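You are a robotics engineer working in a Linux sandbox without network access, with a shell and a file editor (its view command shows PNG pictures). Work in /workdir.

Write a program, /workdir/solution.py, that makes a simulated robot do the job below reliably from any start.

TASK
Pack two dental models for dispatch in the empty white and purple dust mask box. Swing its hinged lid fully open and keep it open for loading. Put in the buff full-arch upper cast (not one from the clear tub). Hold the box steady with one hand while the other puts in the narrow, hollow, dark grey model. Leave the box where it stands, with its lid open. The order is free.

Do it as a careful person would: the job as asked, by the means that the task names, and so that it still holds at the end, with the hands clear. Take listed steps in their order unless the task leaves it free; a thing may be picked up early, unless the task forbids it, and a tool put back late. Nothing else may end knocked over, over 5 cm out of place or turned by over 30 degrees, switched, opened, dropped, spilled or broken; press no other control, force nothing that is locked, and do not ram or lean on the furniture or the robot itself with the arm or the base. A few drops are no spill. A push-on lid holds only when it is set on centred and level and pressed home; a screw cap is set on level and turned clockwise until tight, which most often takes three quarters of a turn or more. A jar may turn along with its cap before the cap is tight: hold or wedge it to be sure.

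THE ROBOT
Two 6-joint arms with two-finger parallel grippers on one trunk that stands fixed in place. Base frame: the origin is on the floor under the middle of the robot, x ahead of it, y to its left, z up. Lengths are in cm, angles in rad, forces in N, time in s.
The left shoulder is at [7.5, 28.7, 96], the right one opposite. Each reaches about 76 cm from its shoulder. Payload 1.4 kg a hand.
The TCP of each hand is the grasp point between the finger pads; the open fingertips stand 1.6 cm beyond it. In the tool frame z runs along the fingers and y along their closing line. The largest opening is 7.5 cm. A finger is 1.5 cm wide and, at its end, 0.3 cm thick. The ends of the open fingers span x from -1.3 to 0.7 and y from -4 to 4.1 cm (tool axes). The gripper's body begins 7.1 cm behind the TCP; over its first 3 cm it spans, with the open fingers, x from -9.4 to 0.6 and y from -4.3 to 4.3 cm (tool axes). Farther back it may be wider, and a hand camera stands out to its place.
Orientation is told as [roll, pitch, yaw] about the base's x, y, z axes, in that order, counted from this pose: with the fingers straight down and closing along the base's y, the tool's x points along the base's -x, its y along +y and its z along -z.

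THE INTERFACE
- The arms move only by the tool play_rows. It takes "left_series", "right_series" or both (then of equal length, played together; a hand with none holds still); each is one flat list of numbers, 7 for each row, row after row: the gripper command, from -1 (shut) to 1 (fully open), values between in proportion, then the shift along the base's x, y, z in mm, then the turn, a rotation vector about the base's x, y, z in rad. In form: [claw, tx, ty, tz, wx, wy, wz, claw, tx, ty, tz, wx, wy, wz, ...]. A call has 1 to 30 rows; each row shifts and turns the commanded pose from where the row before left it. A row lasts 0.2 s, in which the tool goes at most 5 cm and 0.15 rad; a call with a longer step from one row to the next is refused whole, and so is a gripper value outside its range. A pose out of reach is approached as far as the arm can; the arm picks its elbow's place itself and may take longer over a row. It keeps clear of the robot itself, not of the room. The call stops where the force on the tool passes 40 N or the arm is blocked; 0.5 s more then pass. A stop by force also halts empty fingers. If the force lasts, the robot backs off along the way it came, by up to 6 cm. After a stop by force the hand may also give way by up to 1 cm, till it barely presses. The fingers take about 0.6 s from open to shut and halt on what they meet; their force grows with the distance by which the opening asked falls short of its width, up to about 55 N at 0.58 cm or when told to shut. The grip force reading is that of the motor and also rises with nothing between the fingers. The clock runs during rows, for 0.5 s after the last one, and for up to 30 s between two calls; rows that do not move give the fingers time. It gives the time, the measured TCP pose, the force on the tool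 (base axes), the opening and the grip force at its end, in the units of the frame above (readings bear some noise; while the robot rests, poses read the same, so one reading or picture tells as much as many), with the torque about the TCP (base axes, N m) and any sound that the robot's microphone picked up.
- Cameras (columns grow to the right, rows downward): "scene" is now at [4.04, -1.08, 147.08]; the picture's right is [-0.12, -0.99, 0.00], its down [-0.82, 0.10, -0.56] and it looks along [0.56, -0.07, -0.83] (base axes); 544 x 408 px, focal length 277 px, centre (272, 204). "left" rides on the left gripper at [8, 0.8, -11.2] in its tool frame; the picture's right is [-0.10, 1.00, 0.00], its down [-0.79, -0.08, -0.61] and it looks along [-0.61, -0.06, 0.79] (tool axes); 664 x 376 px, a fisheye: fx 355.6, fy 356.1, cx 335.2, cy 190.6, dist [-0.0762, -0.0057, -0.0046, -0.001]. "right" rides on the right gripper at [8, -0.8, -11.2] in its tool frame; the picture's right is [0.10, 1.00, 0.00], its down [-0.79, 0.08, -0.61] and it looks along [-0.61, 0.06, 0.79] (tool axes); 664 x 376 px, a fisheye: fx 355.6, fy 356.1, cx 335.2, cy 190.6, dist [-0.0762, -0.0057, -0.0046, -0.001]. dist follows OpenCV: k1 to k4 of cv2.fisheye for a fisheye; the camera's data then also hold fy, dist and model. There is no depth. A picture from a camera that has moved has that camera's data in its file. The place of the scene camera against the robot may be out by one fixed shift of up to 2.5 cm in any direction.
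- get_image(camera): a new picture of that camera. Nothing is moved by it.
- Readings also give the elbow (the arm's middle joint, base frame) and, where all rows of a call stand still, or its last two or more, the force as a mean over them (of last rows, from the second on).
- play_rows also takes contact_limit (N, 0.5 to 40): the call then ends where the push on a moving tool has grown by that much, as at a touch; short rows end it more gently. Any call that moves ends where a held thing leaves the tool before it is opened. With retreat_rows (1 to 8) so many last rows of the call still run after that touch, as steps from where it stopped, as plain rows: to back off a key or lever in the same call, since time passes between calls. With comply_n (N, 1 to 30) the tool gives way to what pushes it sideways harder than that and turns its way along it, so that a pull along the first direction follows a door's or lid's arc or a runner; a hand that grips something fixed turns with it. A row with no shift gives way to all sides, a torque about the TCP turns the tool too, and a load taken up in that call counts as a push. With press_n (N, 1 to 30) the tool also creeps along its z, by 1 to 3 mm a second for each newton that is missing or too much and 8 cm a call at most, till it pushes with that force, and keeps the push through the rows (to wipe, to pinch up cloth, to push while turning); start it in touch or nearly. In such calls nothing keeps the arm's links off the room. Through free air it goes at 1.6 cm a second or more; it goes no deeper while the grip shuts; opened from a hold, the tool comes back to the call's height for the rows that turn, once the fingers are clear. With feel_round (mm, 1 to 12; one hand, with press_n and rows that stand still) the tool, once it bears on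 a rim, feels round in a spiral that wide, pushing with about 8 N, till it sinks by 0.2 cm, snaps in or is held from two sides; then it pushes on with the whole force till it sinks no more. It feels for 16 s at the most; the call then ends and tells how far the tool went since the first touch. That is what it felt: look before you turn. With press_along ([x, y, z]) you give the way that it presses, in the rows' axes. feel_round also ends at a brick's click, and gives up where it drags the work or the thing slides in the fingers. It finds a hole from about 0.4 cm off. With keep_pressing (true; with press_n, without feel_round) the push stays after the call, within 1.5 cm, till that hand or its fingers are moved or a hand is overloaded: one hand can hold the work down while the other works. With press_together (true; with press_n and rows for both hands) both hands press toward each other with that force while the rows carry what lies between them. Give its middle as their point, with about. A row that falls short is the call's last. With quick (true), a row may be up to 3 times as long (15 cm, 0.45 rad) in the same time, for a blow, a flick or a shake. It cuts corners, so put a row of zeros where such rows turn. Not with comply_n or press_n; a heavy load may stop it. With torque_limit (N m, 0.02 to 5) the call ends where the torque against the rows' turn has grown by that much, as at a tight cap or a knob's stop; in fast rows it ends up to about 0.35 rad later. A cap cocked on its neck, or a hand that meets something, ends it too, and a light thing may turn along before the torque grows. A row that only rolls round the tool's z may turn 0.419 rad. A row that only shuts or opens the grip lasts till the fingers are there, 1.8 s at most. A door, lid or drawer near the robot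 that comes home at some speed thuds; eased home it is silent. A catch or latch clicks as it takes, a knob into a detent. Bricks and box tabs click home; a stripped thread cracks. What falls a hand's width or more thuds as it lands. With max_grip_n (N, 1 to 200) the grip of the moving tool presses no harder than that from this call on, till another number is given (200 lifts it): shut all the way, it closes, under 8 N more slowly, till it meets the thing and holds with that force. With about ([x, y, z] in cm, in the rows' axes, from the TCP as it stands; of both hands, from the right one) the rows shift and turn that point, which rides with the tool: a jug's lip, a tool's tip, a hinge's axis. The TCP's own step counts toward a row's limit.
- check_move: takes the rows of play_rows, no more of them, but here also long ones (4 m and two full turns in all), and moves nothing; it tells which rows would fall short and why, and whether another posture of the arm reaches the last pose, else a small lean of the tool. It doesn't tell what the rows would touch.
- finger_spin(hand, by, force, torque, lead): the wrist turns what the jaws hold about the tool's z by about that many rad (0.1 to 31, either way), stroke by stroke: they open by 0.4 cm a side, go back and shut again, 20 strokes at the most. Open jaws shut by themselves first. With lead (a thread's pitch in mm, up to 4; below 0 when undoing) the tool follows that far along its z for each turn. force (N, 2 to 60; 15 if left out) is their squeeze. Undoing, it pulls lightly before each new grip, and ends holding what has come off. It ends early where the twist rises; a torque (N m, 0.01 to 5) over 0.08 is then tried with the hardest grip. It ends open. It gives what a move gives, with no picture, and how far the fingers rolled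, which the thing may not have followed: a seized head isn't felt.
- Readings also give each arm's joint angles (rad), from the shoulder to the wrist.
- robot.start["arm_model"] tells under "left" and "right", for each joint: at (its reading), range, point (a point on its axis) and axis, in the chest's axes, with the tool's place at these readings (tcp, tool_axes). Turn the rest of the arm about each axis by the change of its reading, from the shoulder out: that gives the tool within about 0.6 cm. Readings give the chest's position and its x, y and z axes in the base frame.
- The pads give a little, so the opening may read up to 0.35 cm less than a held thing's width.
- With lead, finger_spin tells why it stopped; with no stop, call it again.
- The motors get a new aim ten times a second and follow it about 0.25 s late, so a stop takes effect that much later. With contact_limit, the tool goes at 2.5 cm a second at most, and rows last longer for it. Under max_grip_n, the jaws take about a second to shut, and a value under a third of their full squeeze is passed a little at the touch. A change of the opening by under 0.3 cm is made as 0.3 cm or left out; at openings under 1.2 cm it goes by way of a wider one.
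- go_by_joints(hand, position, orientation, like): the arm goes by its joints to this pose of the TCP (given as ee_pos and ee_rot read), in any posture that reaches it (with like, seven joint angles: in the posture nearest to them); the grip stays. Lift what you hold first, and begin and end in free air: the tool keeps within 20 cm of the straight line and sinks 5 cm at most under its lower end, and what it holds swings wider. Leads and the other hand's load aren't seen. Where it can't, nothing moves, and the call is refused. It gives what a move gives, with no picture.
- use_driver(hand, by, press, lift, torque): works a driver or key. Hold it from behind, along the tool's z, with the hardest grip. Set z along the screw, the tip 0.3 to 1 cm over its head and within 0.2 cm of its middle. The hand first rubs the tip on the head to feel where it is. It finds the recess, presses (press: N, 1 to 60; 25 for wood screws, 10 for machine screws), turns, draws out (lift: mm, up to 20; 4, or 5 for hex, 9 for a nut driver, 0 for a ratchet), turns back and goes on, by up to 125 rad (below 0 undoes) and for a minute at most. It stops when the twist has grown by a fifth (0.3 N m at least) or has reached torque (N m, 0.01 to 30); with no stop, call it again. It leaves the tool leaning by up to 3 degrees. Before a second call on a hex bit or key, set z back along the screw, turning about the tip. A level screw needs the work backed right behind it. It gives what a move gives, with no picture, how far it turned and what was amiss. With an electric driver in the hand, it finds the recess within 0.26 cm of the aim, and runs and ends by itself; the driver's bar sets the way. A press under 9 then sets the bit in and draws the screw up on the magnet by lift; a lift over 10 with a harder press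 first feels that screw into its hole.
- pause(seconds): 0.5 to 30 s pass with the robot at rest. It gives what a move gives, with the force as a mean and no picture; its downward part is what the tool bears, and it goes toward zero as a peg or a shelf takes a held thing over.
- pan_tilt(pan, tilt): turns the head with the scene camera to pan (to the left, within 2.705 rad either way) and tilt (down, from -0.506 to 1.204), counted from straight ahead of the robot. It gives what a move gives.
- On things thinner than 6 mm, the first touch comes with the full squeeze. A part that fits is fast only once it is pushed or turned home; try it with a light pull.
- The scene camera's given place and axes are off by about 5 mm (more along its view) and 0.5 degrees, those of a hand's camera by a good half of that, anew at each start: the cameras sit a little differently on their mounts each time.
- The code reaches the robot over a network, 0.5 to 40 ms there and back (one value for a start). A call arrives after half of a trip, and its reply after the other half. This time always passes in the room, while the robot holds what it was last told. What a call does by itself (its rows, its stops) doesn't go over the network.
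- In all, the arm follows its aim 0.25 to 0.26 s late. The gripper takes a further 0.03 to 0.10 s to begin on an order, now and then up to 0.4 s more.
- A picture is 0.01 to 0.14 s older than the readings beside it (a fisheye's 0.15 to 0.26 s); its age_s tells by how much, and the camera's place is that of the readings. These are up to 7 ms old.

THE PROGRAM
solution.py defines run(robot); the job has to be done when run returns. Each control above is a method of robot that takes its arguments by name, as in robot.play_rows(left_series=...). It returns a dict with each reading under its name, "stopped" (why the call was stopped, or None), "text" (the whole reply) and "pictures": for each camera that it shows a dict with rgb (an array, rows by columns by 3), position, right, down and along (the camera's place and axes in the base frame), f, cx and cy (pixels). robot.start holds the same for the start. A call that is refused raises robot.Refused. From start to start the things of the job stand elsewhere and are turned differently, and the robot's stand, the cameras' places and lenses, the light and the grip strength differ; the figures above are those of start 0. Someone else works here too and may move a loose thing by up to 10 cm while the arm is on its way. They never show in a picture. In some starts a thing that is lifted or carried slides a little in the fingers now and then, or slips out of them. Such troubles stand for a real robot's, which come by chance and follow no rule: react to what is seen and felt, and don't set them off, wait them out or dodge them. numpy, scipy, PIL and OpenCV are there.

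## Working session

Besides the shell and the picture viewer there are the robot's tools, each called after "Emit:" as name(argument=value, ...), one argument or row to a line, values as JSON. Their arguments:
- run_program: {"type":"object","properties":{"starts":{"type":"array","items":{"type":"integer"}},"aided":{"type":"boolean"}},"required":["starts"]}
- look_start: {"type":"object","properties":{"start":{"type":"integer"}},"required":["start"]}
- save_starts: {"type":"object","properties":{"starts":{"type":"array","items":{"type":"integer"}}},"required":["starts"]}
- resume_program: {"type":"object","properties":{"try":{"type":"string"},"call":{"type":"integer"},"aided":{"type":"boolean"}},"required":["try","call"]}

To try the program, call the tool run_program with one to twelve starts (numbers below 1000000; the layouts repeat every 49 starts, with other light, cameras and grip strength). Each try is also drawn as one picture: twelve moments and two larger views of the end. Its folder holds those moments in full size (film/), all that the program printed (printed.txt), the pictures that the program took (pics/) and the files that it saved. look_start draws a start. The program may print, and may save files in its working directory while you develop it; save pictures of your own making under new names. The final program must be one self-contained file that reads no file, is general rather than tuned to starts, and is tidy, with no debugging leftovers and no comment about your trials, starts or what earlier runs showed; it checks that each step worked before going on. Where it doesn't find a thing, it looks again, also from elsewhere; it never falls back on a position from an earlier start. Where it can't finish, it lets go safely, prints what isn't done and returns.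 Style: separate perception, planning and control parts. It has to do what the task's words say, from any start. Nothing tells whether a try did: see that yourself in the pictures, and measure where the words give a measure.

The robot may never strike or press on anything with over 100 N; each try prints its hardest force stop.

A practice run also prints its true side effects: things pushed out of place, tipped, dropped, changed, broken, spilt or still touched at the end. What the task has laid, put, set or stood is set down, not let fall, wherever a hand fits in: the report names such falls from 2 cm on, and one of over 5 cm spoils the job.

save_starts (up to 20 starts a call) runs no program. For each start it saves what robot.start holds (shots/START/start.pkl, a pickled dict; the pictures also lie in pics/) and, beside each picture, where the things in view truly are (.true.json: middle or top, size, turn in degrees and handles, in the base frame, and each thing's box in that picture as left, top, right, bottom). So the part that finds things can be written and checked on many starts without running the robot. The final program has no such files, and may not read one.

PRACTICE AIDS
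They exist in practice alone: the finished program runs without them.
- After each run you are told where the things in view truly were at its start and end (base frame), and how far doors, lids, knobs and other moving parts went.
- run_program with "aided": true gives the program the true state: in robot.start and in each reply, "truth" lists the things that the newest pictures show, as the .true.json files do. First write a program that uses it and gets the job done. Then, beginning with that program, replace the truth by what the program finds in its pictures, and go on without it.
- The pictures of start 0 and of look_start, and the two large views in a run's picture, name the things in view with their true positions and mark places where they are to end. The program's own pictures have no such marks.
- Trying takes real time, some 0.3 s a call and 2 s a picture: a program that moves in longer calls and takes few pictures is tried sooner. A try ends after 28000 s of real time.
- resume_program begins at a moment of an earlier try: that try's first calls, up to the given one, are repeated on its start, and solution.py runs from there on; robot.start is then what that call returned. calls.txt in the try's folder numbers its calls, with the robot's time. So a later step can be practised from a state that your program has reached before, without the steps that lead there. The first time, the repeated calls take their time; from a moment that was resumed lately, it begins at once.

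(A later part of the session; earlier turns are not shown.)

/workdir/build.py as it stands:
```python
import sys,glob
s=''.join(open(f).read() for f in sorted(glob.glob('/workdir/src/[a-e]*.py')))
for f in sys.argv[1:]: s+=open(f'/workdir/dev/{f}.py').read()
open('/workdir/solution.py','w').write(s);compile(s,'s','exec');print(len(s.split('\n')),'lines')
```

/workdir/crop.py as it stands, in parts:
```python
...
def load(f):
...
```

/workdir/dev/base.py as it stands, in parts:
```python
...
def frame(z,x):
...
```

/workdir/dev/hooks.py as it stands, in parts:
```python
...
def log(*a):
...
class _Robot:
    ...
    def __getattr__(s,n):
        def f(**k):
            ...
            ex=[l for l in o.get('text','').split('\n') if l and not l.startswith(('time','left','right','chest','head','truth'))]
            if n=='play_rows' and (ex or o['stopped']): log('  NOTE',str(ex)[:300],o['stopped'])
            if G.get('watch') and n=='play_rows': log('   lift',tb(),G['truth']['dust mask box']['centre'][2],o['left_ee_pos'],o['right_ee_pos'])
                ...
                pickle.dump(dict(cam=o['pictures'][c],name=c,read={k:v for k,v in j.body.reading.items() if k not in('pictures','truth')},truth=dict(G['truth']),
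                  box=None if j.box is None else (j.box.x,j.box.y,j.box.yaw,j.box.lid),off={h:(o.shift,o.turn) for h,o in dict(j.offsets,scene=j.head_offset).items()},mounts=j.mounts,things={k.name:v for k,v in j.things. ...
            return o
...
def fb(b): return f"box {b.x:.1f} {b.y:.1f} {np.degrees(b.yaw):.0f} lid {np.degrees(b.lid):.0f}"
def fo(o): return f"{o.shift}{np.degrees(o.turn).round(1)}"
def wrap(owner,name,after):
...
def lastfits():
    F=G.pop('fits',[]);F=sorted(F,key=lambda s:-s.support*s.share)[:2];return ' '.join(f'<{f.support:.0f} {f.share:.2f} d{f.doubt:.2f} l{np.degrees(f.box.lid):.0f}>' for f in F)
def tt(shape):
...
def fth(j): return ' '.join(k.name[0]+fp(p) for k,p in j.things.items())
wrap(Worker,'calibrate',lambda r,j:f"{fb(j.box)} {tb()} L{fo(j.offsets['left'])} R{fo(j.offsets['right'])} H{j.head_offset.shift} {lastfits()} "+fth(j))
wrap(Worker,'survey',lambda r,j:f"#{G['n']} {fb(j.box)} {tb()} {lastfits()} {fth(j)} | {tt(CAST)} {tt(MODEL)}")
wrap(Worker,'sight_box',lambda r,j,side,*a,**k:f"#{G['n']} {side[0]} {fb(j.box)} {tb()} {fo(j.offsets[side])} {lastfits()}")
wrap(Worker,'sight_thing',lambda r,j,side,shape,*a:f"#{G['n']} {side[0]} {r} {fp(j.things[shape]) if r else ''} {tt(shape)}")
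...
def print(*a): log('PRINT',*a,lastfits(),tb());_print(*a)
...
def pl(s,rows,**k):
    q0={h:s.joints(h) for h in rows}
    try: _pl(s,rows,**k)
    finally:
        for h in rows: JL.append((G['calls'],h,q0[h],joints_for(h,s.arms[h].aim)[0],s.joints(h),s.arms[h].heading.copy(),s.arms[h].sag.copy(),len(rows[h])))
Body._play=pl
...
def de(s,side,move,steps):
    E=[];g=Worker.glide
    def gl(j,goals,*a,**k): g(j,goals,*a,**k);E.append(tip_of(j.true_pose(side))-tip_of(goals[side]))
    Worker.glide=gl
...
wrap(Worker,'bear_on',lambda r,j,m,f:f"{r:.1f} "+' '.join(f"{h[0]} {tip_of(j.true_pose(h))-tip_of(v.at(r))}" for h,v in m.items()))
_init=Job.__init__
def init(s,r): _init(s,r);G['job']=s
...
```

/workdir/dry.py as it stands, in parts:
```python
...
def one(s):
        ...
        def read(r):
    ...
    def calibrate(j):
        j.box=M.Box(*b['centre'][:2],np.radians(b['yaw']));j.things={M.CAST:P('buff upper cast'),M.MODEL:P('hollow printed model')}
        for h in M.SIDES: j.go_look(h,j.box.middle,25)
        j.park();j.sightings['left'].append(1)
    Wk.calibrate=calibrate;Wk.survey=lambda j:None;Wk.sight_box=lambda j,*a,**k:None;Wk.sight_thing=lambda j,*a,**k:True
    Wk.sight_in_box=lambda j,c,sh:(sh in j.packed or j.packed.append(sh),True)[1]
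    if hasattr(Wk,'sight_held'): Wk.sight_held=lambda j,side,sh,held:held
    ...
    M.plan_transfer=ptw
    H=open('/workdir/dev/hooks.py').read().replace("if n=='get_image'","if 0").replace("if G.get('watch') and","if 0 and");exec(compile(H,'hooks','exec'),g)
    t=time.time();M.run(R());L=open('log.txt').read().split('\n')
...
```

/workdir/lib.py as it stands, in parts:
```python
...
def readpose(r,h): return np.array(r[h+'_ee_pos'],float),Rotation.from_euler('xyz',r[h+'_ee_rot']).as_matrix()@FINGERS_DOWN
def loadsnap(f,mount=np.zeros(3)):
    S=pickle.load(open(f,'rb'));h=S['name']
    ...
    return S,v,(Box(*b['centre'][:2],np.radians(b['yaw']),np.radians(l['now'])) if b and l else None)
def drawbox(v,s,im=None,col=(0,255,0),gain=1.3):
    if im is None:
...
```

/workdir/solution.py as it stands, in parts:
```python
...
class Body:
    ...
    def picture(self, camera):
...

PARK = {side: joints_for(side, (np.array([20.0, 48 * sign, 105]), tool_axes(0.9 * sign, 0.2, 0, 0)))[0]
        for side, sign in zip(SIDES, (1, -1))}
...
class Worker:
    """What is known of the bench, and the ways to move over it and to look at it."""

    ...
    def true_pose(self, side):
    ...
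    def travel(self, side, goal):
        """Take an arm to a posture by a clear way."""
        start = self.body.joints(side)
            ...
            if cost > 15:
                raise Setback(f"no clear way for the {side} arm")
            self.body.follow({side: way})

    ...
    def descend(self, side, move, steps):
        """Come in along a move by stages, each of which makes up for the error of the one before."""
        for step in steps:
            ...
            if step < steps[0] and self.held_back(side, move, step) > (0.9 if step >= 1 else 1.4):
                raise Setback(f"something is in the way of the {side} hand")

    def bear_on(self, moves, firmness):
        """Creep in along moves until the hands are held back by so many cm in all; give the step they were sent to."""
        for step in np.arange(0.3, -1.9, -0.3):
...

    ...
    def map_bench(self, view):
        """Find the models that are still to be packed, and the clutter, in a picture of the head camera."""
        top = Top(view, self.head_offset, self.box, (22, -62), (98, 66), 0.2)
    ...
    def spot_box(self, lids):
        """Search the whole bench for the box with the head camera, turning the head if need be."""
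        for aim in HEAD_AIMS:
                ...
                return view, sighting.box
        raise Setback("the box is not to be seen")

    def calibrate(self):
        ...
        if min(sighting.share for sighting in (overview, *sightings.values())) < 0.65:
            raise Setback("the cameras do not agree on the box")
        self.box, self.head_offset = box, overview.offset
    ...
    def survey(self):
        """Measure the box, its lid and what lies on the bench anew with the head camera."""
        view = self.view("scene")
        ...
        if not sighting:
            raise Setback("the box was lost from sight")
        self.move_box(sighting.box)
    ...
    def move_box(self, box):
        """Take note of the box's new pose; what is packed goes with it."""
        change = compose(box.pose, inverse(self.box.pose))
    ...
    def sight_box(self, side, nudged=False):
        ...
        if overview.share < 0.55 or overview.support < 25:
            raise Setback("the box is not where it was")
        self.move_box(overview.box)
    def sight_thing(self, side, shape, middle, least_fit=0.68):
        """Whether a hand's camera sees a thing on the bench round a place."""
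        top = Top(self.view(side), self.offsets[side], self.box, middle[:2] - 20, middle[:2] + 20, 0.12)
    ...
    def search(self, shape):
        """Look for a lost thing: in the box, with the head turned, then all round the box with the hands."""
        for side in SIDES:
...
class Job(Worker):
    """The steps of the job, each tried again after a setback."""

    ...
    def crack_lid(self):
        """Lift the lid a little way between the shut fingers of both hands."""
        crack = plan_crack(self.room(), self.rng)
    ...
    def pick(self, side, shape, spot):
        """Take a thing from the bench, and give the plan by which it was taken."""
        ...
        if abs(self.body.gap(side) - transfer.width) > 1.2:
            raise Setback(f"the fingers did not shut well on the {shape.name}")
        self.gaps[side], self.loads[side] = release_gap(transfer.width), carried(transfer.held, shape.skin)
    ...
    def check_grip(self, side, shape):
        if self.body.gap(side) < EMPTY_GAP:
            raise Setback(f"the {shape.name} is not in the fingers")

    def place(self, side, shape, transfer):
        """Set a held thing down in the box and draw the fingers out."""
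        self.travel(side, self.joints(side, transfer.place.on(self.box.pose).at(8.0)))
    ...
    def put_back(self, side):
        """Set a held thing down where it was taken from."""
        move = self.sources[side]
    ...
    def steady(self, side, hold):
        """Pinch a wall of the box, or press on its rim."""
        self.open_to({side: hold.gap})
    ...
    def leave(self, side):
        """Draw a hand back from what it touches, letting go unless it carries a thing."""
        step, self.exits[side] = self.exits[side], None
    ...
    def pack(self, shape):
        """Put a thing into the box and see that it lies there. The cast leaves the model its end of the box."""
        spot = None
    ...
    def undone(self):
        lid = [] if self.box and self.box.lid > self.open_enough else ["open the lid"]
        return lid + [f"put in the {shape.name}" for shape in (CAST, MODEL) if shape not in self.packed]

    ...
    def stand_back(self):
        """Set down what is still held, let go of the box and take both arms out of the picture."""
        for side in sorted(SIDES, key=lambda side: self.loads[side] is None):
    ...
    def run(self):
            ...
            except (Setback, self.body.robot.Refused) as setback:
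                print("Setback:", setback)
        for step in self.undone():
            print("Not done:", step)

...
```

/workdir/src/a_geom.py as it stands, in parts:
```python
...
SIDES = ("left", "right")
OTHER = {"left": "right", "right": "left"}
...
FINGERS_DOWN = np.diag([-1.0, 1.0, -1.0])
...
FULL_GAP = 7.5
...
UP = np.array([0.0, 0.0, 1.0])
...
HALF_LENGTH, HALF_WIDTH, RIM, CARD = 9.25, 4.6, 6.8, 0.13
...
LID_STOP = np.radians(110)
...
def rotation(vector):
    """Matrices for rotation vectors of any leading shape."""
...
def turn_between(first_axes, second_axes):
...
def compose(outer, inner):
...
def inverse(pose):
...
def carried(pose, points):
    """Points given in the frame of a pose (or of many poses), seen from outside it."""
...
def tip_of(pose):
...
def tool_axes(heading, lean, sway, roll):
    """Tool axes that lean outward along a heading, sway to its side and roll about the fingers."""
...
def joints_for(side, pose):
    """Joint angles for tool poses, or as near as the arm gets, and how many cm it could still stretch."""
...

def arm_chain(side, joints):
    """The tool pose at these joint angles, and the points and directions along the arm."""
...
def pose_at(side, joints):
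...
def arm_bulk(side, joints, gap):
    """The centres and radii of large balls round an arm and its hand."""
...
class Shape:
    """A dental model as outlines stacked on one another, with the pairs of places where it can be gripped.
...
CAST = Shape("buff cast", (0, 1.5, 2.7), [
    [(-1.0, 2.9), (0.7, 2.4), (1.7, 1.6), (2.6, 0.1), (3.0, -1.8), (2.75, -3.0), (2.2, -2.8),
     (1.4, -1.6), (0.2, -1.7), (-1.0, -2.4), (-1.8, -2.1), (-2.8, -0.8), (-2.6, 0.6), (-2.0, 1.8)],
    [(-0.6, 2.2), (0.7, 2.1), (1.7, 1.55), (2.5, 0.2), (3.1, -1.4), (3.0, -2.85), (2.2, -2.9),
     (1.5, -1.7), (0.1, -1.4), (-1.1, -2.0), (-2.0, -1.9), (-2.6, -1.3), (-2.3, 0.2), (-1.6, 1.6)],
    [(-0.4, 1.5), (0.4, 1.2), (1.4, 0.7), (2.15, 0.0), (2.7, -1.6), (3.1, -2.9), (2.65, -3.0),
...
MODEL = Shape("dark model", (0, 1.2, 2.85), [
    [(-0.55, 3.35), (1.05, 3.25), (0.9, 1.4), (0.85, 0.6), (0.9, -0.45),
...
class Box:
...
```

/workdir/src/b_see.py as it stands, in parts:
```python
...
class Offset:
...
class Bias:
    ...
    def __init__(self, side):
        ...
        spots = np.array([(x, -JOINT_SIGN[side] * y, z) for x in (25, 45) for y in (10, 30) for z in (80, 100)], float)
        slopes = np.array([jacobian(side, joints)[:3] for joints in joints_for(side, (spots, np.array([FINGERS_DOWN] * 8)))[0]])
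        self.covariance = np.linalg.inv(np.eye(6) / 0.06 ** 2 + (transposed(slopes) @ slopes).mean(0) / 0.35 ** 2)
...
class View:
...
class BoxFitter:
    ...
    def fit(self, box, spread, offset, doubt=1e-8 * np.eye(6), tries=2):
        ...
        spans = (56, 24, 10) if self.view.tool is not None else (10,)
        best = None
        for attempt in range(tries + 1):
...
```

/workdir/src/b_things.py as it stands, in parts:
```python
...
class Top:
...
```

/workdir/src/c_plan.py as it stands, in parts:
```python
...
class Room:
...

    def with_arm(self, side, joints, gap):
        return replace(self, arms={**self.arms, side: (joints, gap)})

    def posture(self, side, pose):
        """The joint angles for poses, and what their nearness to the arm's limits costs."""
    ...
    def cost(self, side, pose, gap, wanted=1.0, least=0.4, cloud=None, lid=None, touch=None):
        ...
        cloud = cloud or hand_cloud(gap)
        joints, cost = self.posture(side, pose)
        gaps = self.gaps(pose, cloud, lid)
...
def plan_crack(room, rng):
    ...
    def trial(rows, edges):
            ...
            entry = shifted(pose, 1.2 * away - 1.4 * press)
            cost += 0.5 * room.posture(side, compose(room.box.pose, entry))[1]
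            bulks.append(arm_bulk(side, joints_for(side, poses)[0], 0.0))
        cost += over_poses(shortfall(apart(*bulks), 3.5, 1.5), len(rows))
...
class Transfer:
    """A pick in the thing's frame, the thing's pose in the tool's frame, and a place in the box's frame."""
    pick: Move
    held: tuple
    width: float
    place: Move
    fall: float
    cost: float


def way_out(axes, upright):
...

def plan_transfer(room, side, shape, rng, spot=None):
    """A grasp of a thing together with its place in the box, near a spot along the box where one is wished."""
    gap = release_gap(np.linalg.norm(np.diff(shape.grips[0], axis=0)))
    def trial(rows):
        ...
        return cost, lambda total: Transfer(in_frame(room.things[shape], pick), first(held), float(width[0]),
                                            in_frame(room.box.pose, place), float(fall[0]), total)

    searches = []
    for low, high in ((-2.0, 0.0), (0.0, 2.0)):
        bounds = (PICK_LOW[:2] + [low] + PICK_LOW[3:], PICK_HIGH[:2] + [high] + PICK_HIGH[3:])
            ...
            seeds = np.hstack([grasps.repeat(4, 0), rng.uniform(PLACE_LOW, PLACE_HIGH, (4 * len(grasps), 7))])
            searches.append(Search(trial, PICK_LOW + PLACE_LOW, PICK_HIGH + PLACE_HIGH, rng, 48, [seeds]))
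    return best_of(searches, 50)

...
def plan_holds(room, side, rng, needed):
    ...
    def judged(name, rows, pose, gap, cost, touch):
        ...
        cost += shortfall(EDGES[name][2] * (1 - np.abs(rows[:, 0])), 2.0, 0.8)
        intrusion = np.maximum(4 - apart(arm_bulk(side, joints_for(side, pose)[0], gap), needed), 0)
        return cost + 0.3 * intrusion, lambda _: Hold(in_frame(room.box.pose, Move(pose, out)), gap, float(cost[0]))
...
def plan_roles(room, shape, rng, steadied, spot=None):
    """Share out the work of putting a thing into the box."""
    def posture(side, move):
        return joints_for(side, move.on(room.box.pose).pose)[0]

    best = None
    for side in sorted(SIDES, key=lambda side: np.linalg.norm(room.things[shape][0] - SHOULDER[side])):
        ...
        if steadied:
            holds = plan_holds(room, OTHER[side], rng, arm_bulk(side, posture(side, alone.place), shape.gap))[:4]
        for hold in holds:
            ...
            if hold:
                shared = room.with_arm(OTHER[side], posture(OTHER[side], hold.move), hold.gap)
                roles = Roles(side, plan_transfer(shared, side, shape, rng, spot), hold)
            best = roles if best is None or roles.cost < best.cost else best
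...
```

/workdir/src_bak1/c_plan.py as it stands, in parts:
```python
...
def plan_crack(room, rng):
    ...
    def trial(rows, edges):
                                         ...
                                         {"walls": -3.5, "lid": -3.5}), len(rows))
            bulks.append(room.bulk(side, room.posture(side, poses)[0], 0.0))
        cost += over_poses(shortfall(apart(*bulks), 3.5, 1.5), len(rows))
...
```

```bash
cd /workdir && cat > src/e_job.py <<'EOF'

# =====================================================================================
# The job
# =====================================================================================

PARK = {side: joints_for(side, (np.array([20.0, 48 * sign, 105]), tool_axes(0.9 * sign, 0.2, 0, 0)))[0]
        for side, sign in zip(SIDES, (1, -1))}
HEAD_AIMS = ((0.0, 0.85), (0.3, 0.75), (-0.3, 0.95))
HEAD_PLAY = np.diag([1.3] * 3 + [0.006] * 3) ** 2
GRIP_FORCE = {CAST: 30, MODEL: 22}
WIDE_ENOUGH_FOR_A_FINGER = 0.35
EMPTY_GAP = 0.7
MOST_STEPS = 16


class Worker:
    """What is known of the bench, and the ways to move over it and to look at it."""

    def __init__(self, robot):
        self.body = Body(robot)
        self.rng = np.random.default_rng(0)
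        self.box, self.clutter, self.things, self.packed = None, None, {}, set()
        self.calibrated, self.head_offset = False, NO_OFFSET
        self.open_enough = LID_STOP - np.radians(1.5)
        self.gaps = dict.fromkeys(SIDES, FULL_GAP)
        self.loads = dict.fromkeys(SIDES)

    def room(self):
        return Room(self.box, {side: bias.local for side, bias in self.body.biases.items()}, dict(self.things),
                    self.clutter, {side: (self.body.joints(side), self.gaps[side]) for side in SIDES})

    # ------------------------------------------------------------ moving

    def travel(self, side, goal):
        """Take an arm to a posture by a clear way."""
        start = self.body.joints(side)
        if np.abs(goal - start).max() > 0.04:
            way, cost = plan_path(self.room(), side, start, goal, self.gaps[side], self.rng, self.loads[side])
            if cost > 15:
                raise Setback(f"no clear way for the {side} arm")
            self.body.follow({side: way})

    def glide(self, goals, pace=1.0, free=True):
        """Take hands straight to poses."""
        ways = {}
        for side, goal in goals.items():
            here = self.body.pose(side)
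            shares = np.linspace(0, 1, 5)[:, None]
            ways[side] = posture(side, (here[0] + shares * (goal[0] - here[0]),
                                        rotation(shares * turn_between(here[1], goal[1])) @ here[1]))
            ways[side][0] = self.body.joints(side)
        self.body.follow(ways, pace, free)

    def held_back(self, side, move, step):
        return (tip_of(self.body.pose(side)) - tip_of(move.at(step))) @ move.out

    def descend(self, side, move, steps):
        """Come in along a move by stages, each of which makes up for the error of the one before."""
        for step in steps:
            self.glide({side: move.at(step)})
            if step < steps[0] and self.held_back(side, move, step) > (0.9 if step >= 1 else 1.4):
                raise Setback(f"something is in the way of the {side} hand")

    def bear_on(self, moves, firmness):
        """Creep in along moves until the hands are held back by so many cm in all; give the step they were sent to."""
        for step in np.arange(0.3, -1.9, -0.3):
            self.body.follow({side: [posture(side, move.at(step + 0.3)), posture(side, move.at(step))]
                              for side, move in moves.items()}, free=False)
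            if sum(self.held_back(side, move, step) for side, move in moves.items()) > firmness:
                break
        return step

    def open_to(self, gaps):
        gaps = {side: gap for side, gap in gaps.items() if gap != self.gaps[side]}
        if gaps:
            self.body.set_gap(gaps)
            self.gaps.update(gaps)

    def park(self):
        if self.box is None:
            self.body.follow({side: [self.body.joints(side), PARK[side]] for side in SIDES})
        for side in sorted(SIDES, key=lambda side: -self.body.pose(side)[0][2]) if self.box else ():
            self.travel(side, PARK[side])
        for bias in self.body.biases.values():
            bias.local = bias.overall

    def go_look(self, side, target, distance, toward=None):
        pose, _ = plan_look(self.room(), side, target, distance, self.gaps[side], self.rng, toward, self.loads[side])
        self.travel(side, posture(side, pose))

    # ------------------------------------------------------------ looking

    def look(self, camera):
        """A new view, and the offset of what carries its camera."""
        view = self.body.view(camera)
        return view, self.body.biases[camera].offset(view) if camera in SIDES else self.head_offset

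    def map_bench(self, view):
        """Find the models that are still to be packed, and the clutter, in a picture of the head camera."""
        top = Top(view, self.head_offset, self.box, (22, -62), (98, 66), 0.2)
        for shape in (CAST, MODEL):
            find = None if shape in self.packed else top.best_find(shape, self.box)
            if find:
                self.things[shape] = find.pose
        self.clutter = top.clutter(self.box, self.things)

    def spot_box(self, lids):
        """Search the whole bench for the box with the head camera, turning the head if need be."""
        for aim in HEAD_AIMS:
            self.body.turn_head(*aim)
            view = self.body.view("scene")
            sighting = search_box(view, self.head_offset, lids)
            if sighting:
                return view, sighting.box
        raise Setback("the box is not to be seen")

    def calibrate(self):
        """Find the shut box, and measure by it how the arms and the head truly lie against their readings."""
        view, box = self.spot_box([0.0])
        self.box = replace(box, lid=0.0)
        self.map_bench(view)
        views = {}
        for side in SIDES:
            self.go_look(side, self.box.middle, 28)
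            views[side] = self.body.view(side)
        sightings = align_hands(views, {side: self.body.biases[side].expect(views[side]) for side in SIDES}, self.box)
        self.park()
        view = self.body.view("scene")
        box = replace(sightings["left"].box, lid=0.0)
        overview = BoxFitter(view).fit(box, (0.01, 0.03, 0.002), NO_OFFSET, HEAD_PLAY)
        if min(sighting.share for sighting in (overview, *sightings.values())) < 0.65:
            raise Setback("the cameras do not agree on the box")
        self.box, self.head_offset, self.calibrated = box, overview.offset, True
        for side, sighting in sightings.items():
            self.body.biases[side].take_in(views[side], sighting)
        self.map_bench(view)

    def survey(self):
        """Measure the box, its lid and what lies on the bench anew with the head camera."""
        view = self.body.view("scene")
        sighting = track_box(view, self.head_offset, self.box)
        if not sighting:
            view, box = self.spot_box([0.0, 0.6, LID_STOP])
            sighting = track_box(view, self.head_offset, box)
        if not sighting:
            raise Setback("the box was lost from sight")
        self.move_box(sighting.box)
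        self.map_bench(view)

    def move_box(self, box):
        """Take note of the box's new pose; what is packed goes with it."""
        change = compose(box.pose, inverse(self.box.pose))
        self.things.update({shape: compose(change, self.things[shape]) for shape in self.packed})
        self.box = replace(box, lid=LID_STOP if box.lid > self.open_enough else max(box.lid, 0.0))

    def sight_box(self, side, nudged=False):
        """Refit an arm's bias to the box in its hand's picture, and the box too where it may have been nudged."""
        view, bias = self.body.view(side), self.body.biases[side]
        sighting = BoxFitter(view).fit(self.box, (0.5, 0.06, 0.04) if nudged else (0.01, 0.001, 0.04), *bias.expect(view), 3)
        if sighting.share > 0.62 and sighting.support > 40:
            bias.take_in(view, sighting)
        else:
            sighting = BoxFitter(self.body.view("scene")).fit(self.box, (0.5, 0.05, 0.04), self.head_offset)
            if sighting.share < 0.55 or sighting.support < 25:
                raise Setback("the box is not where it was")
        self.move_box(replace(sighting.box, lid=self.box.lid) if self.box.lid == LID_STOP else sighting.box)

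    def sight_thing(self, side, shape, middle, least_fit=0.68):
        """Whether a hand's camera sees a thing on the bench round a place."""
        top = Top(*self.look(side), self.box, middle[:2] - 20, middle[:2] + 20, 0.12)
        finds = [find for find in top.finds(shape)
                 if find.fit > least_fit and find.in_sight > 0.6 and np.linalg.norm(find.pose[0] - middle) < 15]
        if finds:
            self.things[shape] = finds[0].pose
        return bool(finds)

    def sight_in_box(self, side, shape):
        """Whether a hand's camera sees a thing lie in the box."""
        place = seen_in_box(*self.look(side), self.box, shape)
        if place is not None:
            self.things[shape] = place, self.things.get(shape, self.box.pose)[1]
            self.packed.add(shape)
        return place is not None

    def look_into_box(self, side, shape):
        self.go_look(side, self.box.middle - 2 * UP, 24)
        return self.sight_in_box(side, shape)

    def search(self, shape):
        """Look for a lost thing: in the box, with the head turned, then all round the box with the hands."""
        for side in SIDES:
            if self.look_into_box(side, shape):
                return
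            self.park()
        for aim in HEAD_AIMS[::-1]:
            self.body.turn_head(*aim)
            self.map_bench(self.body.view("scene"))
        for side, sign in zip(SIDES, (1, -1)):
            for step in ((5, 14), (-14, 5), (-8, 25)):
                if shape in self.things:
                    return
                middle = self.box.middle + [step[0], sign * step[1], Shape.MIDDLE - RIM / 2]
                self.go_look(side, middle, 28)
                self.sight_thing(side, shape, middle, 0.75)
            self.park()


class Job(Worker):
    """The steps of the job, each tried again after a setback."""

    def __init__(self, robot):
        super().__init__(robot)
        self.exits, self.sources = dict.fromkeys(SIDES), dict.fromkeys(SIDES)
        self.squeeze = 1.2

    # ------------------------------------------------------------ the lid

    def crack_lid(self):
        """Lift the lid a little way between the shut fingers of both hands."""
        crack = plan_crack(self.room(), self.rng)

        def moves(angle, away=0.0):
            return {side: Move(shifted(contact.following(angle), away * contact.away), -contact.press).on(self.box.pose)
                    for side, contact in crack.contacts.items()}

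        def poses(step, angle, away=0.0):
            return {side: move.at(step) for side, move in moves(angle, away).items()}

        self.open_to(dict.fromkeys(SIDES, 0.0))
        for side in SIDES:
            self.travel(side, posture(side, poses(1.4, self.box.lid, 1.2)[side]))
            self.sight_box(side)
        self.exits = {side: self.box.pose[1] @ (contact.away - contact.press) for side, contact in crack.contacts.items()}
        for step, away in ((1.4, 0.4), (1.1, 0.1), (0.6, 0.0)):
            self.glide(poses(step, self.box.lid, away))
        step = self.bear_on(moves(self.box.lid), self.squeeze)
        self.squeeze = min(self.squeeze + 0.4, 2.4)
        lift = [poses(step, angle) for angle in np.linspace(self.box.lid, crack.angle, 7)]
        self.body.follow({side: [posture(side, stage[side]) for stage in lift] for side in SIDES}, 0.5, free=False)
        self.body.follow({side: [posture(side, lift[-1][side]), posture(side, pose)]
                          for side, pose in poses(1.2, crack.angle, 0.8).items()}, 0.7)
        self.exits = dict.fromkeys(SIDES)
        self.box = replace(self.box, lid=crack.angle)

    def swing_lid(self):
        """Push the lid from below toward its stop. One that a full stroke moves no further stands at its stop."""
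        stroke, before = plan_stroke(self.room(), self.rng), self.box.lid
        side = stroke.side

        def joints(pose):
            return posture(side, compose(self.box.pose, pose))

        self.open_to({side: 0.0})
        self.go_look(side, self.box.middle + 3 * UP, 26, self.box.pose[1] @ stroke.entry[1])
        self.sight_box(side)
        self.travel(side, joints(stroke.entry))
        way = [joints(pose) for pose in stroke.poses]
        for part in (way[:1], way[1:-2], way[-2:], [joints(stroke.leave)]):
            self.body.follow({side: [self.body.joints(side), *part]}, 0.8)
        self.box = replace(self.box, lid=min(stroke.angle, LID_STOP))
        if stroke.angle > LID_STOP and before > LID_STOP - np.radians(12):
            self.open_enough = before - np.radians(2)

    # ------------------------------------------------------------ the models

    def grasp(self, roles, shape, spot):
        """Shut the fingers on a thing where it lies, and give the plan by which it was taken."""
        side, expected = roles.side, self.things[shape][0]

        def find():
            if not self.sight_thing(side, shape, self.things[shape][0]):
                del self.things[shape]
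                raise Setback(f"the {shape.name} is not to be seen where it was")
            if np.linalg.norm(self.things[shape][0] - expected) > 4.5:
                raise Setback(f"the {shape.name} has been moved")

        self.open_to({side: FULL_GAP})
        self.go_look(side, expected, 22)
        find()
        self.open_to({side: shape.gap})
        for _ in range(3):
            transfer = plan_transfer(self.room().holding(OTHER[side], roles.hold), side, shape, self.rng, spot)
            planned = carried(self.things[shape], shape.skin)
            self.travel(side, posture(side, transfer.pick.on(self.things[shape]).at(4.8)))
            find()
            if np.abs(carried(self.things[shape], shape.skin) - planned).max() < 1.2:
                break
        move = self.sources[side] = transfer.pick.on(self.things[shape])
        self.exits[side] = 4.5 * move.out
        self.descend(side, move, (3.8, 2.7, 1.4, 0.5, 0.0))
        self.body.set_gap({side: 0.0}, GRIP_FORCE[shape], 3)
        if abs(self.body.gap(side) - transfer.width) > 1.2:
            raise Setback(f"the fingers did not shut well on the {shape.name}")
        return transfer

    def lift(self, side, shape, transfer):
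        self.gaps[side], self.loads[side] = release_gap(transfer.width), carried(transfer.held, shape.skin)
        self.exits[side] = 4.5 * UP
        del self.things[shape]
        self.leave(side)
        self.check_grip(side, shape)

    def check_grip(self, side, shape):
        if self.body.gap(side) < EMPTY_GAP:
            raise Setback(f"the {shape.name} is not in the fingers")

    def place(self, side, shape, transfer):
        """Set a held thing down in the box and draw the fingers out."""
        self.travel(side, posture(side, transfer.place.on(self.box.pose).at(8.0)))
        self.check_grip(side, shape)
        self.sight_box(side, nudged=shape is MODEL)
        move = transfer.place.on(self.box.pose)
        self.exits[side] = 8.0 * move.out
        self.descend(side, move, (7.0, 5.8, 4.2, 2.6, 1.1, 0.0))
        self.check_grip(side, shape)
        self.loads[side] = None
        self.leave(side)
        position, axes = compose(move.pose, transfer.held)
        self.things[shape] = position - UP * transfer.fall, axes

    def put_back(self, side):
        """Set a held thing down where it was taken from."""
        move = self.sources[side]
        self.travel(side, posture(side, shifted(move.pose, 4.5 * UP)))
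        for height in (2.0, 0.2):
            self.glide({side: shifted(move.pose, height * UP)})
        self.loads[side], self.exits[side] = None, 4.5 * move.out
        self.leave(side)

    def steady(self, side, hold):
        """Pinch a wall of the box, or press on its rim."""
        self.open_to({side: hold.gap})
        self.travel(side, posture(side, hold.move.on(self.box.pose).at(4.5)))
        self.sight_box(side)
        move = hold.move.on(self.box.pose)
        self.exits[side] = 4.0 * move.out
        if hold.gap:
            self.descend(side, move, (3.6, 2.5, 1.1, 0.0))
            self.body.set_gap({side: 0.0}, 6, 3)
            self.glide({side: shifted(move.pose, -0.5 * UP)}, free=False)
        else:
            self.descend(side, move, (3.0, 1.6, 0.6))
            self.bear_on({side: move}, 0.6)

    def leave(self, side):
        """Draw a hand back from what it touches, letting go unless it carries a thing."""
        step, self.exits[side] = self.exits[side], None
        if step is not None:
            if self.loads[side] is None:
                self.body.set_gap({side: self.gaps[side]})
            self.glide({side: shifted(self.body.pose(side), step)})

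    def pack(self, shape):
        """Put a thing into the box and see that it lies there. The cast leaves the model its end of the box."""
        spot = None
        if shape is CAST and MODEL in self.things:
            later = plan_roles(self.room().without(CAST), MODEL, self.rng, True).transfer
            spot = np.copysign(5.0, -compose(later.place.pose, later.held)[0][0])
        roles = plan_roles(self.room(), shape, self.rng, shape is MODEL, spot)
        side = roles.side
        transfer = self.grasp(roles, shape, spot)
        if roles.hold:
            self.steady(OTHER[side], roles.hold)
        self.lift(side, shape, transfer)
        self.place(side, shape, transfer)
        self.sight_in_box(side, shape)
        self.leave(OTHER[side])
        if not self.look_into_box(side, shape) and shape not in self.packed:
            del self.things[shape]

    # ------------------------------------------------------------ the whole

    def undone(self):
        lid = [] if self.box and self.box.lid == LID_STOP else ["open the lid"]
        return lid + [f"put in the {shape.name}" for shape in (CAST, MODEL) if shape not in self.packed]

    def next_step(self):
        shape = MODEL if CAST in self.packed else CAST
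        if self.box.lid < WIDE_ENOUGH_FOR_A_FINGER:
            self.crack_lid()
        elif self.box.lid < LID_STOP:
            self.swing_lid()
        elif shape in self.things:
            self.pack(shape)
        else:
            self.search(shape)

    def stand_back(self):
        """Set down what is still held, let go of the box and take both arms out of the picture."""
        for side in sorted(SIDES, key=lambda side: self.loads[side] is None):
            if self.loads[side] is not None and self.body.gap(side) < EMPTY_GAP:
                self.loads[side], self.gaps[side] = None, 0.0
            self.leave(side)
            if self.loads[side] is not None:
                self.put_back(side)
        self.park()

    def run(self):
        for steps_left in range(MOST_STEPS, -1, -1):
            try:
                self.stand_back()
                if self.calibrated:
                    self.survey()
                else:
                    self.calibrate()
                if not (steps_left and self.undone()):
                    break
                self.next_step()
            except (Setback, self.body.robot.Refused) as setback:
                print("Setback:", setback)
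        for step in self.undone():
            print("Not done:", step)


def run(robot):
    Job(robot).run()
EOF
python - <<'EOF'
import re
p='/workdir/src/a_geom.py';s=open(p).read()
s=s.replace('''def arm_chain(side, joints):''','''def posture(side, pose):
    return joints_for(side, pose)[0]


def arm_chain(side, joints):''')
open(p,'w').write(s)
p='/workdir/src/c_plan.py';s=open(p).read()
s=s.replace('''    def with_arm(self, side, joints, gap):
        return replace(self, arms={**self.arms, side: (joints, gap)})

    def posture(self, side, pose):''','''    def holding(self, side, hold):
        """The room once an arm has taken up a hold of the box, if there is one."""
        if hold is None:
            return self
        return replace(self, arms={**self.arms, side: (posture(side, hold.move.on(self.box.pose).pose), hold.gap)})

    def reach(self, side, pose):''')
s=s.replace('self.posture(side, pose)','self.reach(side, pose)').replace('room.posture(side,','room.reach(side,')
s=s.replace('joints_for(side, poses)[0]','posture(side, poses)').replace('joints_for(side, pose)[0]','posture(side, pose)')
s=s.replace('''    def posture(side, move):
        return joints_for(side, move.on(room.box.pose).pose)[0]

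    best = None''','''    best = None''')
s=s.replace('''            holds = plan_holds(room, OTHER[side], rng, arm_bulk(side, posture(side, alone.place), shape.gap))[:4]''','''            needed = arm_bulk(side, posture(side, alone.place.on(room.box.pose).pose), shape.gap)
            holds = plan_holds(room, OTHER[side], rng, needed)[:4]''')
s=s.replace('''                shared = room.with_arm(OTHER[side], posture(OTHER[side], hold.move), hold.gap)
                roles = Roles(side, plan_transfer(shared, side, shape, rng, spot), hold)''','''                roles = Roles(side, plan_transfer(room.holding(OTHER[side], hold), side, shape, rng, spot), hold)''')
open(p,'w').write(s)
p='/workdir/src/b_see.py';s=open(p).read()
s=s.replace('joints_for(side, (spots, np.array([FINGERS_DOWN] * 8)))[0]','posture(side, (spots, np.array([FINGERS_DOWN] * 8)))')
open(p,'w').write(s)
p='/workdir/src/e_job.py';s=open(p).read()
s=s.replace('joints_for(side, (np.array([20.0, 48 * sign, 105]), tool_axes(0.9 * sign, 0.2, 0, 0)))[0]','posture(side, (np.array([20.0, 48 * sign, 105]), tool_axes(0.9 * sign, 0.2, 0, 0)))')
open(p,'w').write(s)

p='/workdir/dev/hooks.py';s=open(p).read()
s=s.replace("""off={h:(o.shift,o.turn) for h,o in dict(j.offsets,scene=j.head_offset).items()},mounts=j.mounts,""","""head=(j.head_offset.shift,j.head_offset.turn),bias={h:(b.overall,b.local,b.covariance) for h,b in j.body.biases.items()},mounts=j.body.mounts,""")
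s=s.replace("def fo(o): return f\"{o.shift}{np.degrees(o.turn).round(1)}\"","def fo(j,h): return f\"{np.degrees(j.body.biases[h].local).round(1)}\"")
s=s.replace("{fo(j.offsets['left'])}","{fo(j,'left')}").replace("{fo(j.offsets['right'])}","{fo(j,'right')}").replace("{fo(j.offsets[side])}","{fo(j,side)} d{pose_at(side,j.body.joints(side))[0]-pose_at(side,j.body.read_joints(side)+G.get('pb',{}).get(side,0))[0]}")
s=s.replace(" d{f.doubt:.2f}","")
s=s.replace("q0={h:s.joints(h) for h in rows}","q0={h:s.read_joints(h) for h in rows}").replace("joints_for(h,s.arms[h].aim)[0],s.joints(h)","s.arms[h].aim.copy(),s.read_joints(h)")
s=s.replace("j.true_pose(","j.body.pose(")
s=s.replace("if n=='play_rows' and (ex or o['stopped']): log","ex+=[l for l in o.get('text','').split('\\n') if 'short' in l and l not in ex]\n            if n=='play_rows' and (ex or o['stopped']): log")
s=s.replace("_init=Job.__init__","""_ti=Bias.take_in
def ti(s,*a): G.setdefault('pb',{})[s.side]=s.local;_ti(s,*a)
Bias.take_in=ti
_sg=Body.set_gap
def sg(s,gaps,force=200,rows=2):
    shot=force<100 and SHOTS
    if shot: s.view(*gaps)
    _sg(s,gaps,force,rows)
    if shot: s.view(*gaps);log('  shots',G['n']-1,G['n'],tt(CAST),tt(MODEL))
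Body.set_gap=sg
SHOTS=True
_init=Job.__init__""")
open(p,'w').write(s)

p='/workdir/dry.py';s=open(p).read()
s=s.replace("j.go_look(h,j.box.middle,25)","j.go_look(h,j.box.middle,28)").replace("j.sightings['left'].append(1)","j.calibrated=True").replace("(sh in j.packed or j.packed.append(sh),True)[1]","(j.packed.add(sh),True)[1]")
s=s.replace("Wk.survey=lambda j:None","Wk.survey=lambda j:j.move_box(j.box)")
s=s.replace('''.replace("if G.get('watch') and","if 0 and")''','''.replace("if G.get('watch') and","if 0 and").replace("SHOTS=True","SHOTS=False")''')
open(p,'w').write(s)

p='/workdir/lib.py';s=open(p).read()
a=s.index('def loadsnap');b=s.index('def drawbox')
s=s[:a]+'''def loadsnap(f):
    """-> S, view, true box, offset"""
    S=pickle.load(open(f,'rb'));h=S['name'];r=S['read']
    rj=lambda k:np.delete(np.array(r[k+'_joint angles'],float),2)
    B={k:Bias(k) for k in SIDES}
    if 'bias' in S:
        for k in SIDES: B[k].overall,B[k].local,B[k].covariance=S['bias'][k]
    arms=[arm_bulk(k,rj(k)+B[k].local,round(r[k+'_finger_gap'])) for k in SIDES if k!=h]
    if h=='scene': v=View(S['cam'],arms);off=Offset(*(S['head'] if 'head' in S else S['off']['scene']))
    else:
        hand=readpose(r,h),rj(h),r[h+'_finger_gap']
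        m=S['mounts'].get(h)
        if m is None or not np.any(m): m=mount_shift(View(S['cam'],arms,*hand))
        v=View(S['cam'],arms,*hand,m);off=B[h].offset(v) if 'bias' in S else Offset(*S['off'][h])
    S['B']=B
    b=S['truth'].get('dust mask box');l=S['truth'].get('dust mask box lid')
    return S,v,(Box(*b['centre'][:2],np.radians(b['yaw']),np.radians(l['now'])) if b and l else None),off
'''+s[b:]
open(p,'w').write(s)
EOF
cat t_snap.py t_top.py; export OMP_NUM_THREADS=1 OPENBLAS_NUM_THREADS=1; python build.py hooks && time python dry.py 0 2 8 22
```

```text
from lib import *
# usage: t_snap.py out run nums...
out,run=sys.argv[1:3];ims=[]
for n in sys.argv[3:]:
    f=glob.glob(f'runs/{run}/snap{int(n):02d}_*.pkl')[0]
    S0=pickle.load(open(f,'rb'));S,v,tb=loadsnap(f,S0['mounts'].get(S0['name'],np.zeros(3)))
    im=np.clip(v.rgb[...,::-1]*1.2,0,255).astype(np.uint8)
    if S['box']: drawbox(v,Sighting(Box(*S['box']),Offset(*S['off'][S['name']])),im)
    cv2.putText(im,f"{n} {S['name']}",(5,20),0,.6,(0,255,255),2);ims.append(cv2.copyMakeBorder(im,0,408-im.shape[0],0,664-im.shape[1],0))
while len(ims)%2: ims.append(0*ims[0])
cv2.imwrite(out,np.vstack([np.hstack(ims[i:i+2]) for i in range(0,len(ims),2)]))
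from lib import *
NAMES={CAST:'buff upper cast',MODEL:'hollow printed model'}
def topview(run,n,shape):
    f=glob.glob(f'runs/{run}/snap{int(n):02d}_*.pkl')[0]
    S0=pickle.load(open(f,'rb'));h=S0['name'];S,v,tb=loadsnap(f,S0['mounts'].get(h,np.zeros(3)))
    T=S['truth'][NAMES[shape]];m=np.array(T['centre'][:2])
    t=Top(v,Offset(*S['off'][h]),Box(*S['box']),m-20,m+20,.12 if h!='scene' else .2);fs=t.finds(shape)
    print(n,T['centre'],T['yaw'],[(f.pose[0][:2].round(1).tolist(),round(np.degrees(np.arctan2(f.pose[1][1,0],f.pose[1][0,0]))),round(f.pose[1][2,2],1),round(f.fit,2)) for f in fs[:3]])
    raw=np.uint8(np.clip(1.3*v.sample(v.rgb,v.pixels(t.places,v.camera(Offset(*S['off'][h])))),0,255))[...,::-1].copy()
    lk=cv2.cvtColor(np.uint8(t.likeness(shape)*200+40*t.free),cv2.COLOR_GRAY2BGR)
    for f in fs[:2]:
        cs,_=cv2.findContours(t.silhouette(shape,f.pose,0,t.free.shape),cv2.RETR_LIST,cv2.CHAIN_APPROX_NONE);cv2.drawContours(lk,cs,-1,(0,255,0),1)
    k=len(raw)//4;c=np.s_[k:-k,k:-k]
    return np.hstack([cv2.resize(np.clip(v.rgb[...,::-1]*1.3,0,255).astype(np.uint8),(500,283))]+[cv2.resize(x[c],(283,283)) for x in(raw,lk)])
if __name__=='__main__':
    ims=[topview(a.split(':')[0],a.split(':')[1],CAST if a.endswith('c') else MODEL) for a in sys.argv[1:]]
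    cv2.imwrite('v/a.png',np.vstack(ims))
2237 lines
 0 82s roles model l 6.7 press 1.6; roles cast r 3.9 ; roles model l 6.0 press 1.5 || r cast 3.90 fall 3.4 x2.7; l model 4.43 fall 3.2 x-4.4
 2 67s roles model l 2.7 press 1.5; roles cast l 3.1 ; roles model l 2.8 press 1.5 || l cast 3.07 fall 2.6 x1.1; l model 1.25 fall 1.7 x-4.6
 8 64s roles model l 1.3 pinch 0.0; roles cast r 1.7 ; roles model l 1.2 pinch 0.0 || r cast 1.74 fall 2.4 x-4.2; l model 0.59 fall 1.3 x3.8
22 92s roles model l 4.8 press 2.0; roles cast l 4.8 ; roles model l 4.1 press 2.1 || l cast 2.17 fall 1.9 x0.5; l model 1.95 fall 2.5 x-4.1
real	2m55.393s
user	4m57.632s
sys	0m6.258s
```

```bash
cd /workdir && python - <<'EOF'
p='/workdir/src/c_plan.py';s=open(p).read()
s=s.replace('''    """A pick in the thing's frame, the thing's pose in the tool's frame, and a place in the box's frame."""
    pick: Move
    held: tuple
    width: float
    place: Move
    fall: float
    cost: float
''','''    """A pick in the thing's frame, the thing's pose in the tool's frame, and a place in the box's frame."""
    pick: Move
    held: tuple
    width: float
    place: Move
    fall: float
    cost: float
    row: np.ndarray
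''')
s=s.replace('''def plan_transfer(room, side, shape, rng, spot=None):
    """A grasp of a thing together with its place in the box, near a spot along the box where one is wished."""''','''def plan_transfer(room, side, shape, rng, spot=None, earlier=None):
    """A grasp of a thing together with its place in the box, near a spot along the box where one is wished.

    An earlier plan, if there is one, joins the search.
    """''')
s=s.replace("in_frame(room.box.pose, place), float(fall[0]), total)","in_frame(room.box.pose, place), float(fall[0]), total, rows[0])")
s=s.replace('''            searches.append(Search(trial, PICK_LOW + PLACE_LOW, PICK_HIGH + PLACE_HIGH, rng, 48, [seeds]))
    return best_of(searches, 50)''','''            searches.append(search(seeds))
    if earlier:
        scales = np.linspace(0, 0.25, 200)[:, None]
        searches[0] = search(earlier.row + scales * rng.normal(size=(200, 14)) * (earlier.row != earlier.row[6]))
    return best_of(searches, 50)''')
s=s.replace('''    searches = []
    for low, high in ((-2.0, 0.0), (0.0, 2.0)):''','''    def search(seeds):
        low, high = PICK_LOW + PLACE_LOW, PICK_HIGH + PLACE_HIGH
        return Search(trial, low, high, rng, 48, [np.clip(seeds, low, high)])

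    searches = []
    for low, high in ((-2.0, 0.0), (0.0, 2.0)):''')
s=s.replace('''        searches[0] = search(earlier.row + scales * rng.normal(size=(200, 14)) * (earlier.row != earlier.row[6]))''','''        searches.append(search(earlier.row + scales * rng.normal(size=(200, len(earlier.row)))))''')
s=s.replace("plan_transfer(room.holding(OTHER[side], hold), side, shape, rng, spot), hold)","plan_transfer(room.holding(OTHER[side], hold), side, shape, rng, spot, alone), hold)")
open(p,'w').write(s)
p='/workdir/src/e_job.py';s=open(p).read()
s=s.replace("side, expected = roles.side, self.things[shape][0]","side, transfer, expected = roles.side, roles.transfer, self.things[shape][0]")
s=s.replace("roles.hold), side, shape, self.rng, spot)","roles.hold), side, shape, self.rng, spot, transfer)")
open(p,'w').write(s)
EOF
cat > t_snap.py <<'EOF'
from lib import *
# usage: t_snap.py out run nums...
out,run=sys.argv[1:3];ims=[]
for n in sys.argv[3:]:
    f=glob.glob(f'runs/{run}/snap{int(n):02d}_*.pkl')[0]
    S,v,tb,off=loadsnap(f)
    im=np.clip(v.rgb[...,::-1]*1.2,0,255).astype(np.uint8)
    if S['box']: drawbox(v,Sighting(Box(*S['box']),off,0,0,0),im)
    for sh in (CAST,MODEL):
        if sh.name in S['things']:
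            for ring in v.pixels(carried(S['things'][sh.name],sh.corners),v.camera(off))[[0,-1]]: cv2.polylines(im,[np.int32(ring.clip(-999,1999))],True,(0,0,255),1)
    cv2.putText(im,f"{n} {S['name']}",(5,20),0,.6,(0,255,255),2);ims.append(cv2.copyMakeBorder(im,0,408-im.shape[0],0,664-im.shape[1],0))
while len(ims)%2: ims.append(0*ims[0])
cv2.imwrite(out,np.vstack([np.hstack(ims[i:i+2]) for i in range(0,len(ims),2)]))
EOF
sed -i "s/S0=pickle.load(open(f,'rb'));h=S0\['name'\];S,v,tb=loadsnap(f,S0\['mounts'\].get(h,np.zeros(3)))/S,v,tb,off=loadsnap(f);h=S['name']/; s/Offset(\*S\['off'\]\[h\])/off/g" t_top.py
export OMP_NUM_THREADS=1 OPENBLAS_NUM_THREADS=1; python build.py hooks && time python dry.py 0 22
```

```text
2248 lines
 0 96s roles model l 6.7 press 1.6; roles cast r 3.8 ; roles model l 4.8 press 2.2 || r cast 3.78 fall 3.3 x3.5; l model 2.58 fall 2.5 x-4.
22 96s roles model l 4.8 press 2.0; roles cast l 2.2 ; roles model l 3.3 press 1.5 || l cast 2.16 fall 1.9 x0.5; l model 1.75 fall 2.4 x-4.
real	1m36.860s
user	3m4.554s
sys	0m6.228s
```

Emit:
run_program(
  starts=[0,2,8,22],
  aided=true,
)

```text
start 0: the program ran to its end; ended at 353 s after 123 calls; force stops 0; side effects: none; picture: runs/018_start0/film.png
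truly, at the start (base frame, cm): dust mask box lid middle [63.0, -5.0, 80.9], turned to -0.0 degrees (shut 0.0, open 110.0); buff upper cast middle [55.6, -20.5, 75.4], turned 138.0 degrees; dust mask box middle [63.0, -5.0, 77.4], turned 156.0 degrees; hollow printed model middle [64.1, 18.3, 75.4], turned 158.0 degrees
truly, at the end (base frame, cm): dust mask box lid middle [60.9, -10.0, 85.1], turned to 109.7 degrees (shut 0.0, open 110.0); buff upper cast middle [62.9, -4.5, 75.8], turned 95.0 degrees; dust mask box middle [63.6, -4.4, 77.4], turned 154.0 degrees; hollow printed model middle [66.1, -3.6, 78.6], turned -168.0 degrees
truly, parts that move: dust mask box lid turns from 0 (shut) to 110 (open) degrees: -0 at the start, -0 to 110 on the way, 109.7 at the end

start 2: the program ran to its end; ended at 1014 s after 299 calls; force stops 0; side effects: none; picture: runs/018_start2/film.png
truly, at the start (base frame, cm): dust mask box lid middle [69.5, 4.8, 80.9], turned to -0.0 degrees (shut 0.0, open 110.0); buff upper cast middle [49.8, -21.4, 75.4], turned -114.0 degrees; dust mask box middle [69.5, 4.8, 77.4], turned -49.0 degrees; hollow printed model middle [54.4, 6.0, 75.4], turned -166.0 degrees; handpiece middle [53.4, 59.8, 75.3], turned 53.0 degrees; collet ring middle [53.8, 59.4, 75.3], turned to 0.0 degrees (shut 0.0, open 60.0); small base former middle [59.2, 33.7, 75.6], turned -90.0 degrees
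truly, at the end (base frame, cm): dust mask box lid middle [74.8, 9.2, 85.1], turned to 110.0 degrees (shut 0.0, open 110.0); buff upper cast middle [70.1, 6.5, 75.8], turned -51.0 degrees; dust mask box middle [70.2, 4.9, 77.4], turned -48.0 degrees; hollow printed model middle [54.4, 6.0, 75.4], turned -166.0 degrees
truly, parts that move: dust mask box lid turns from 0 (shut) to 110 (open) degrees: -0 at the start, -0 to 110 on the way, 110 at the end; collet ring turns from 0 (shut) to 60 (open) degrees: 0 at the start, 0 to 0 on the way, 0 at the end
Setback: the buff cast is not to be seen where it was
Setback: the buff cast is not to be seen where it was
Setback: the buff cast is not to be seen where it was
Setback: the buff cast is not to be seen where it was
Setback: the buff cast is not to be seen where it was
Setback: the buff cast is not to be seen where it was
Setback: stopped in row 3 (left hand): the held thing left the tool; the commanded pose is now the measured one
Not done: put in the buff cast
Not done: put in the dark model

start 8: the program ran to its end; ended at 377 s after 126 calls; force stops 0; side effects: none; picture: runs/018_start8/film.png
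truly, at the start (base frame, cm): dust mask box lid middle [50.7, 1.8, 80.9], turned to -0.0 degrees (shut 0.0, open 110.0); buff upper cast middle [51.9, -26.5, 75.4], turned -104.0 degrees; dust mask box middle [50.7, 1.8, 77.4], turned 53.0 degrees; hollow printed model middle [35.1, 18.4, 75.4], turned 166.0 degrees; small base former middle [49.2, 28.8, 75.6], turned -90.0 degrees; white cast scrap middle [54.2, 35.6, 76.7], turned -66.0 degrees; yellow cast scrap middle [57.7, 34.6, 77.4], turned -121.0 degrees; yellow upper cast middle [58.5, 33.3, 75.7], turned 33.0 degrees; blue impression tray middle [60.1, 37.2, 78.2], turned 139.0 degrees; yellow cast scrap middle [57.2, 39.4, 77.2], turned -146.0 degrees; yellow cast scrap middle [59.1, 39.5, 78.4], turned -157.0 degrees; clear tub middle [60.3, 36.6, 77.4], turned -147.0 degrees
truly, at the end (base frame, cm): dust mask box lid middle [46.5, 5.2, 85.1], turned to 110.0 degrees (shut 0.0, open 110.0); buff upper cast middle [52.8, 3.1, 75.8], turned -145.0 degrees; dust mask box middle [51.7, 1.6, 77.4], turned 56.0 degrees; hollow printed model middle [47.8, -1.4, 75.8], turned 153.0 degrees; handpiece middle [43.4, 54.8, 75.3], turned 53.0 degrees; collet ring middle [43.8, 54.4, 75.3], turned to 0.0 degrees (shut 0.0, open 60.0); microfibre cloth middle [50.2, -52.2, 74.3], its own corners [[37.8, -41.4, 74.3], [39.3, -63.8, 74.4], [61.9, -62.5, 74.3], [60.4, -40.1, 74.4]], 100% lying open; white cast scrap middle [54.2, 35.6, 76.7], turned -66.0 degrees; small base former middle [49.2, 28.8, 75.6], turned -90.0 degrees
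truly, parts that move: dust mask box lid turns from 0 (shut) to 110 (open) degrees: -0 at the start, -0 to 110 on the way, 110 at the end; collet ring turns from 0 (shut) to 60 (open) degrees: 0 at the start, 0 to 0 on the way, 0 at the end
Setback: the buff cast is not to be seen where it was

start 22: the program ran to its end; ended at 410 s after 134 calls; force stops 0; side effects: none; picture: runs/018_start22/film.png
truly, at the start (base frame, cm): dust mask box lid middle [64.1, 7.5, 80.9], turned to -0.0 degrees (shut 0.0, open 110.0); buff upper cast middle [50.0, -11.7, 75.4], turned 122.0 degrees; dust mask box middle [64.1, 7.5, 77.4], turned 160.0 degrees; hollow printed model middle [48.5, 27.4, 75.4], turned 176.0 degrees; small base former middle [59.2, 33.7, 75.6], turned -90.0 degrees; white cast scrap middle [64.2, 40.6, 76.7], turned -66.0 degrees
truly, at the end (base frame, cm): dust mask box lid middle [62.8, 1.9, 85.1], turned to 110.0 degrees (shut 0.0, open 110.0); buff upper cast middle [64.0, 7.8, 75.8], turned 126.0 degrees; dust mask box middle [64.7, 7.9, 77.4], turned 162.0 degrees; hollow printed model middle [67.6, 7.9, 77.1], turned 72.0 degrees
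truly, parts that move: dust mask box lid turns from 0 (shut) to 110 (open) degrees: -0 at the start, -0 to 110 on the way, 110 at the end; collet ring turns from 0 (shut) to 60 (open) degrees: 0 at the start, 0 to 0 on the way, 0 at the end
```

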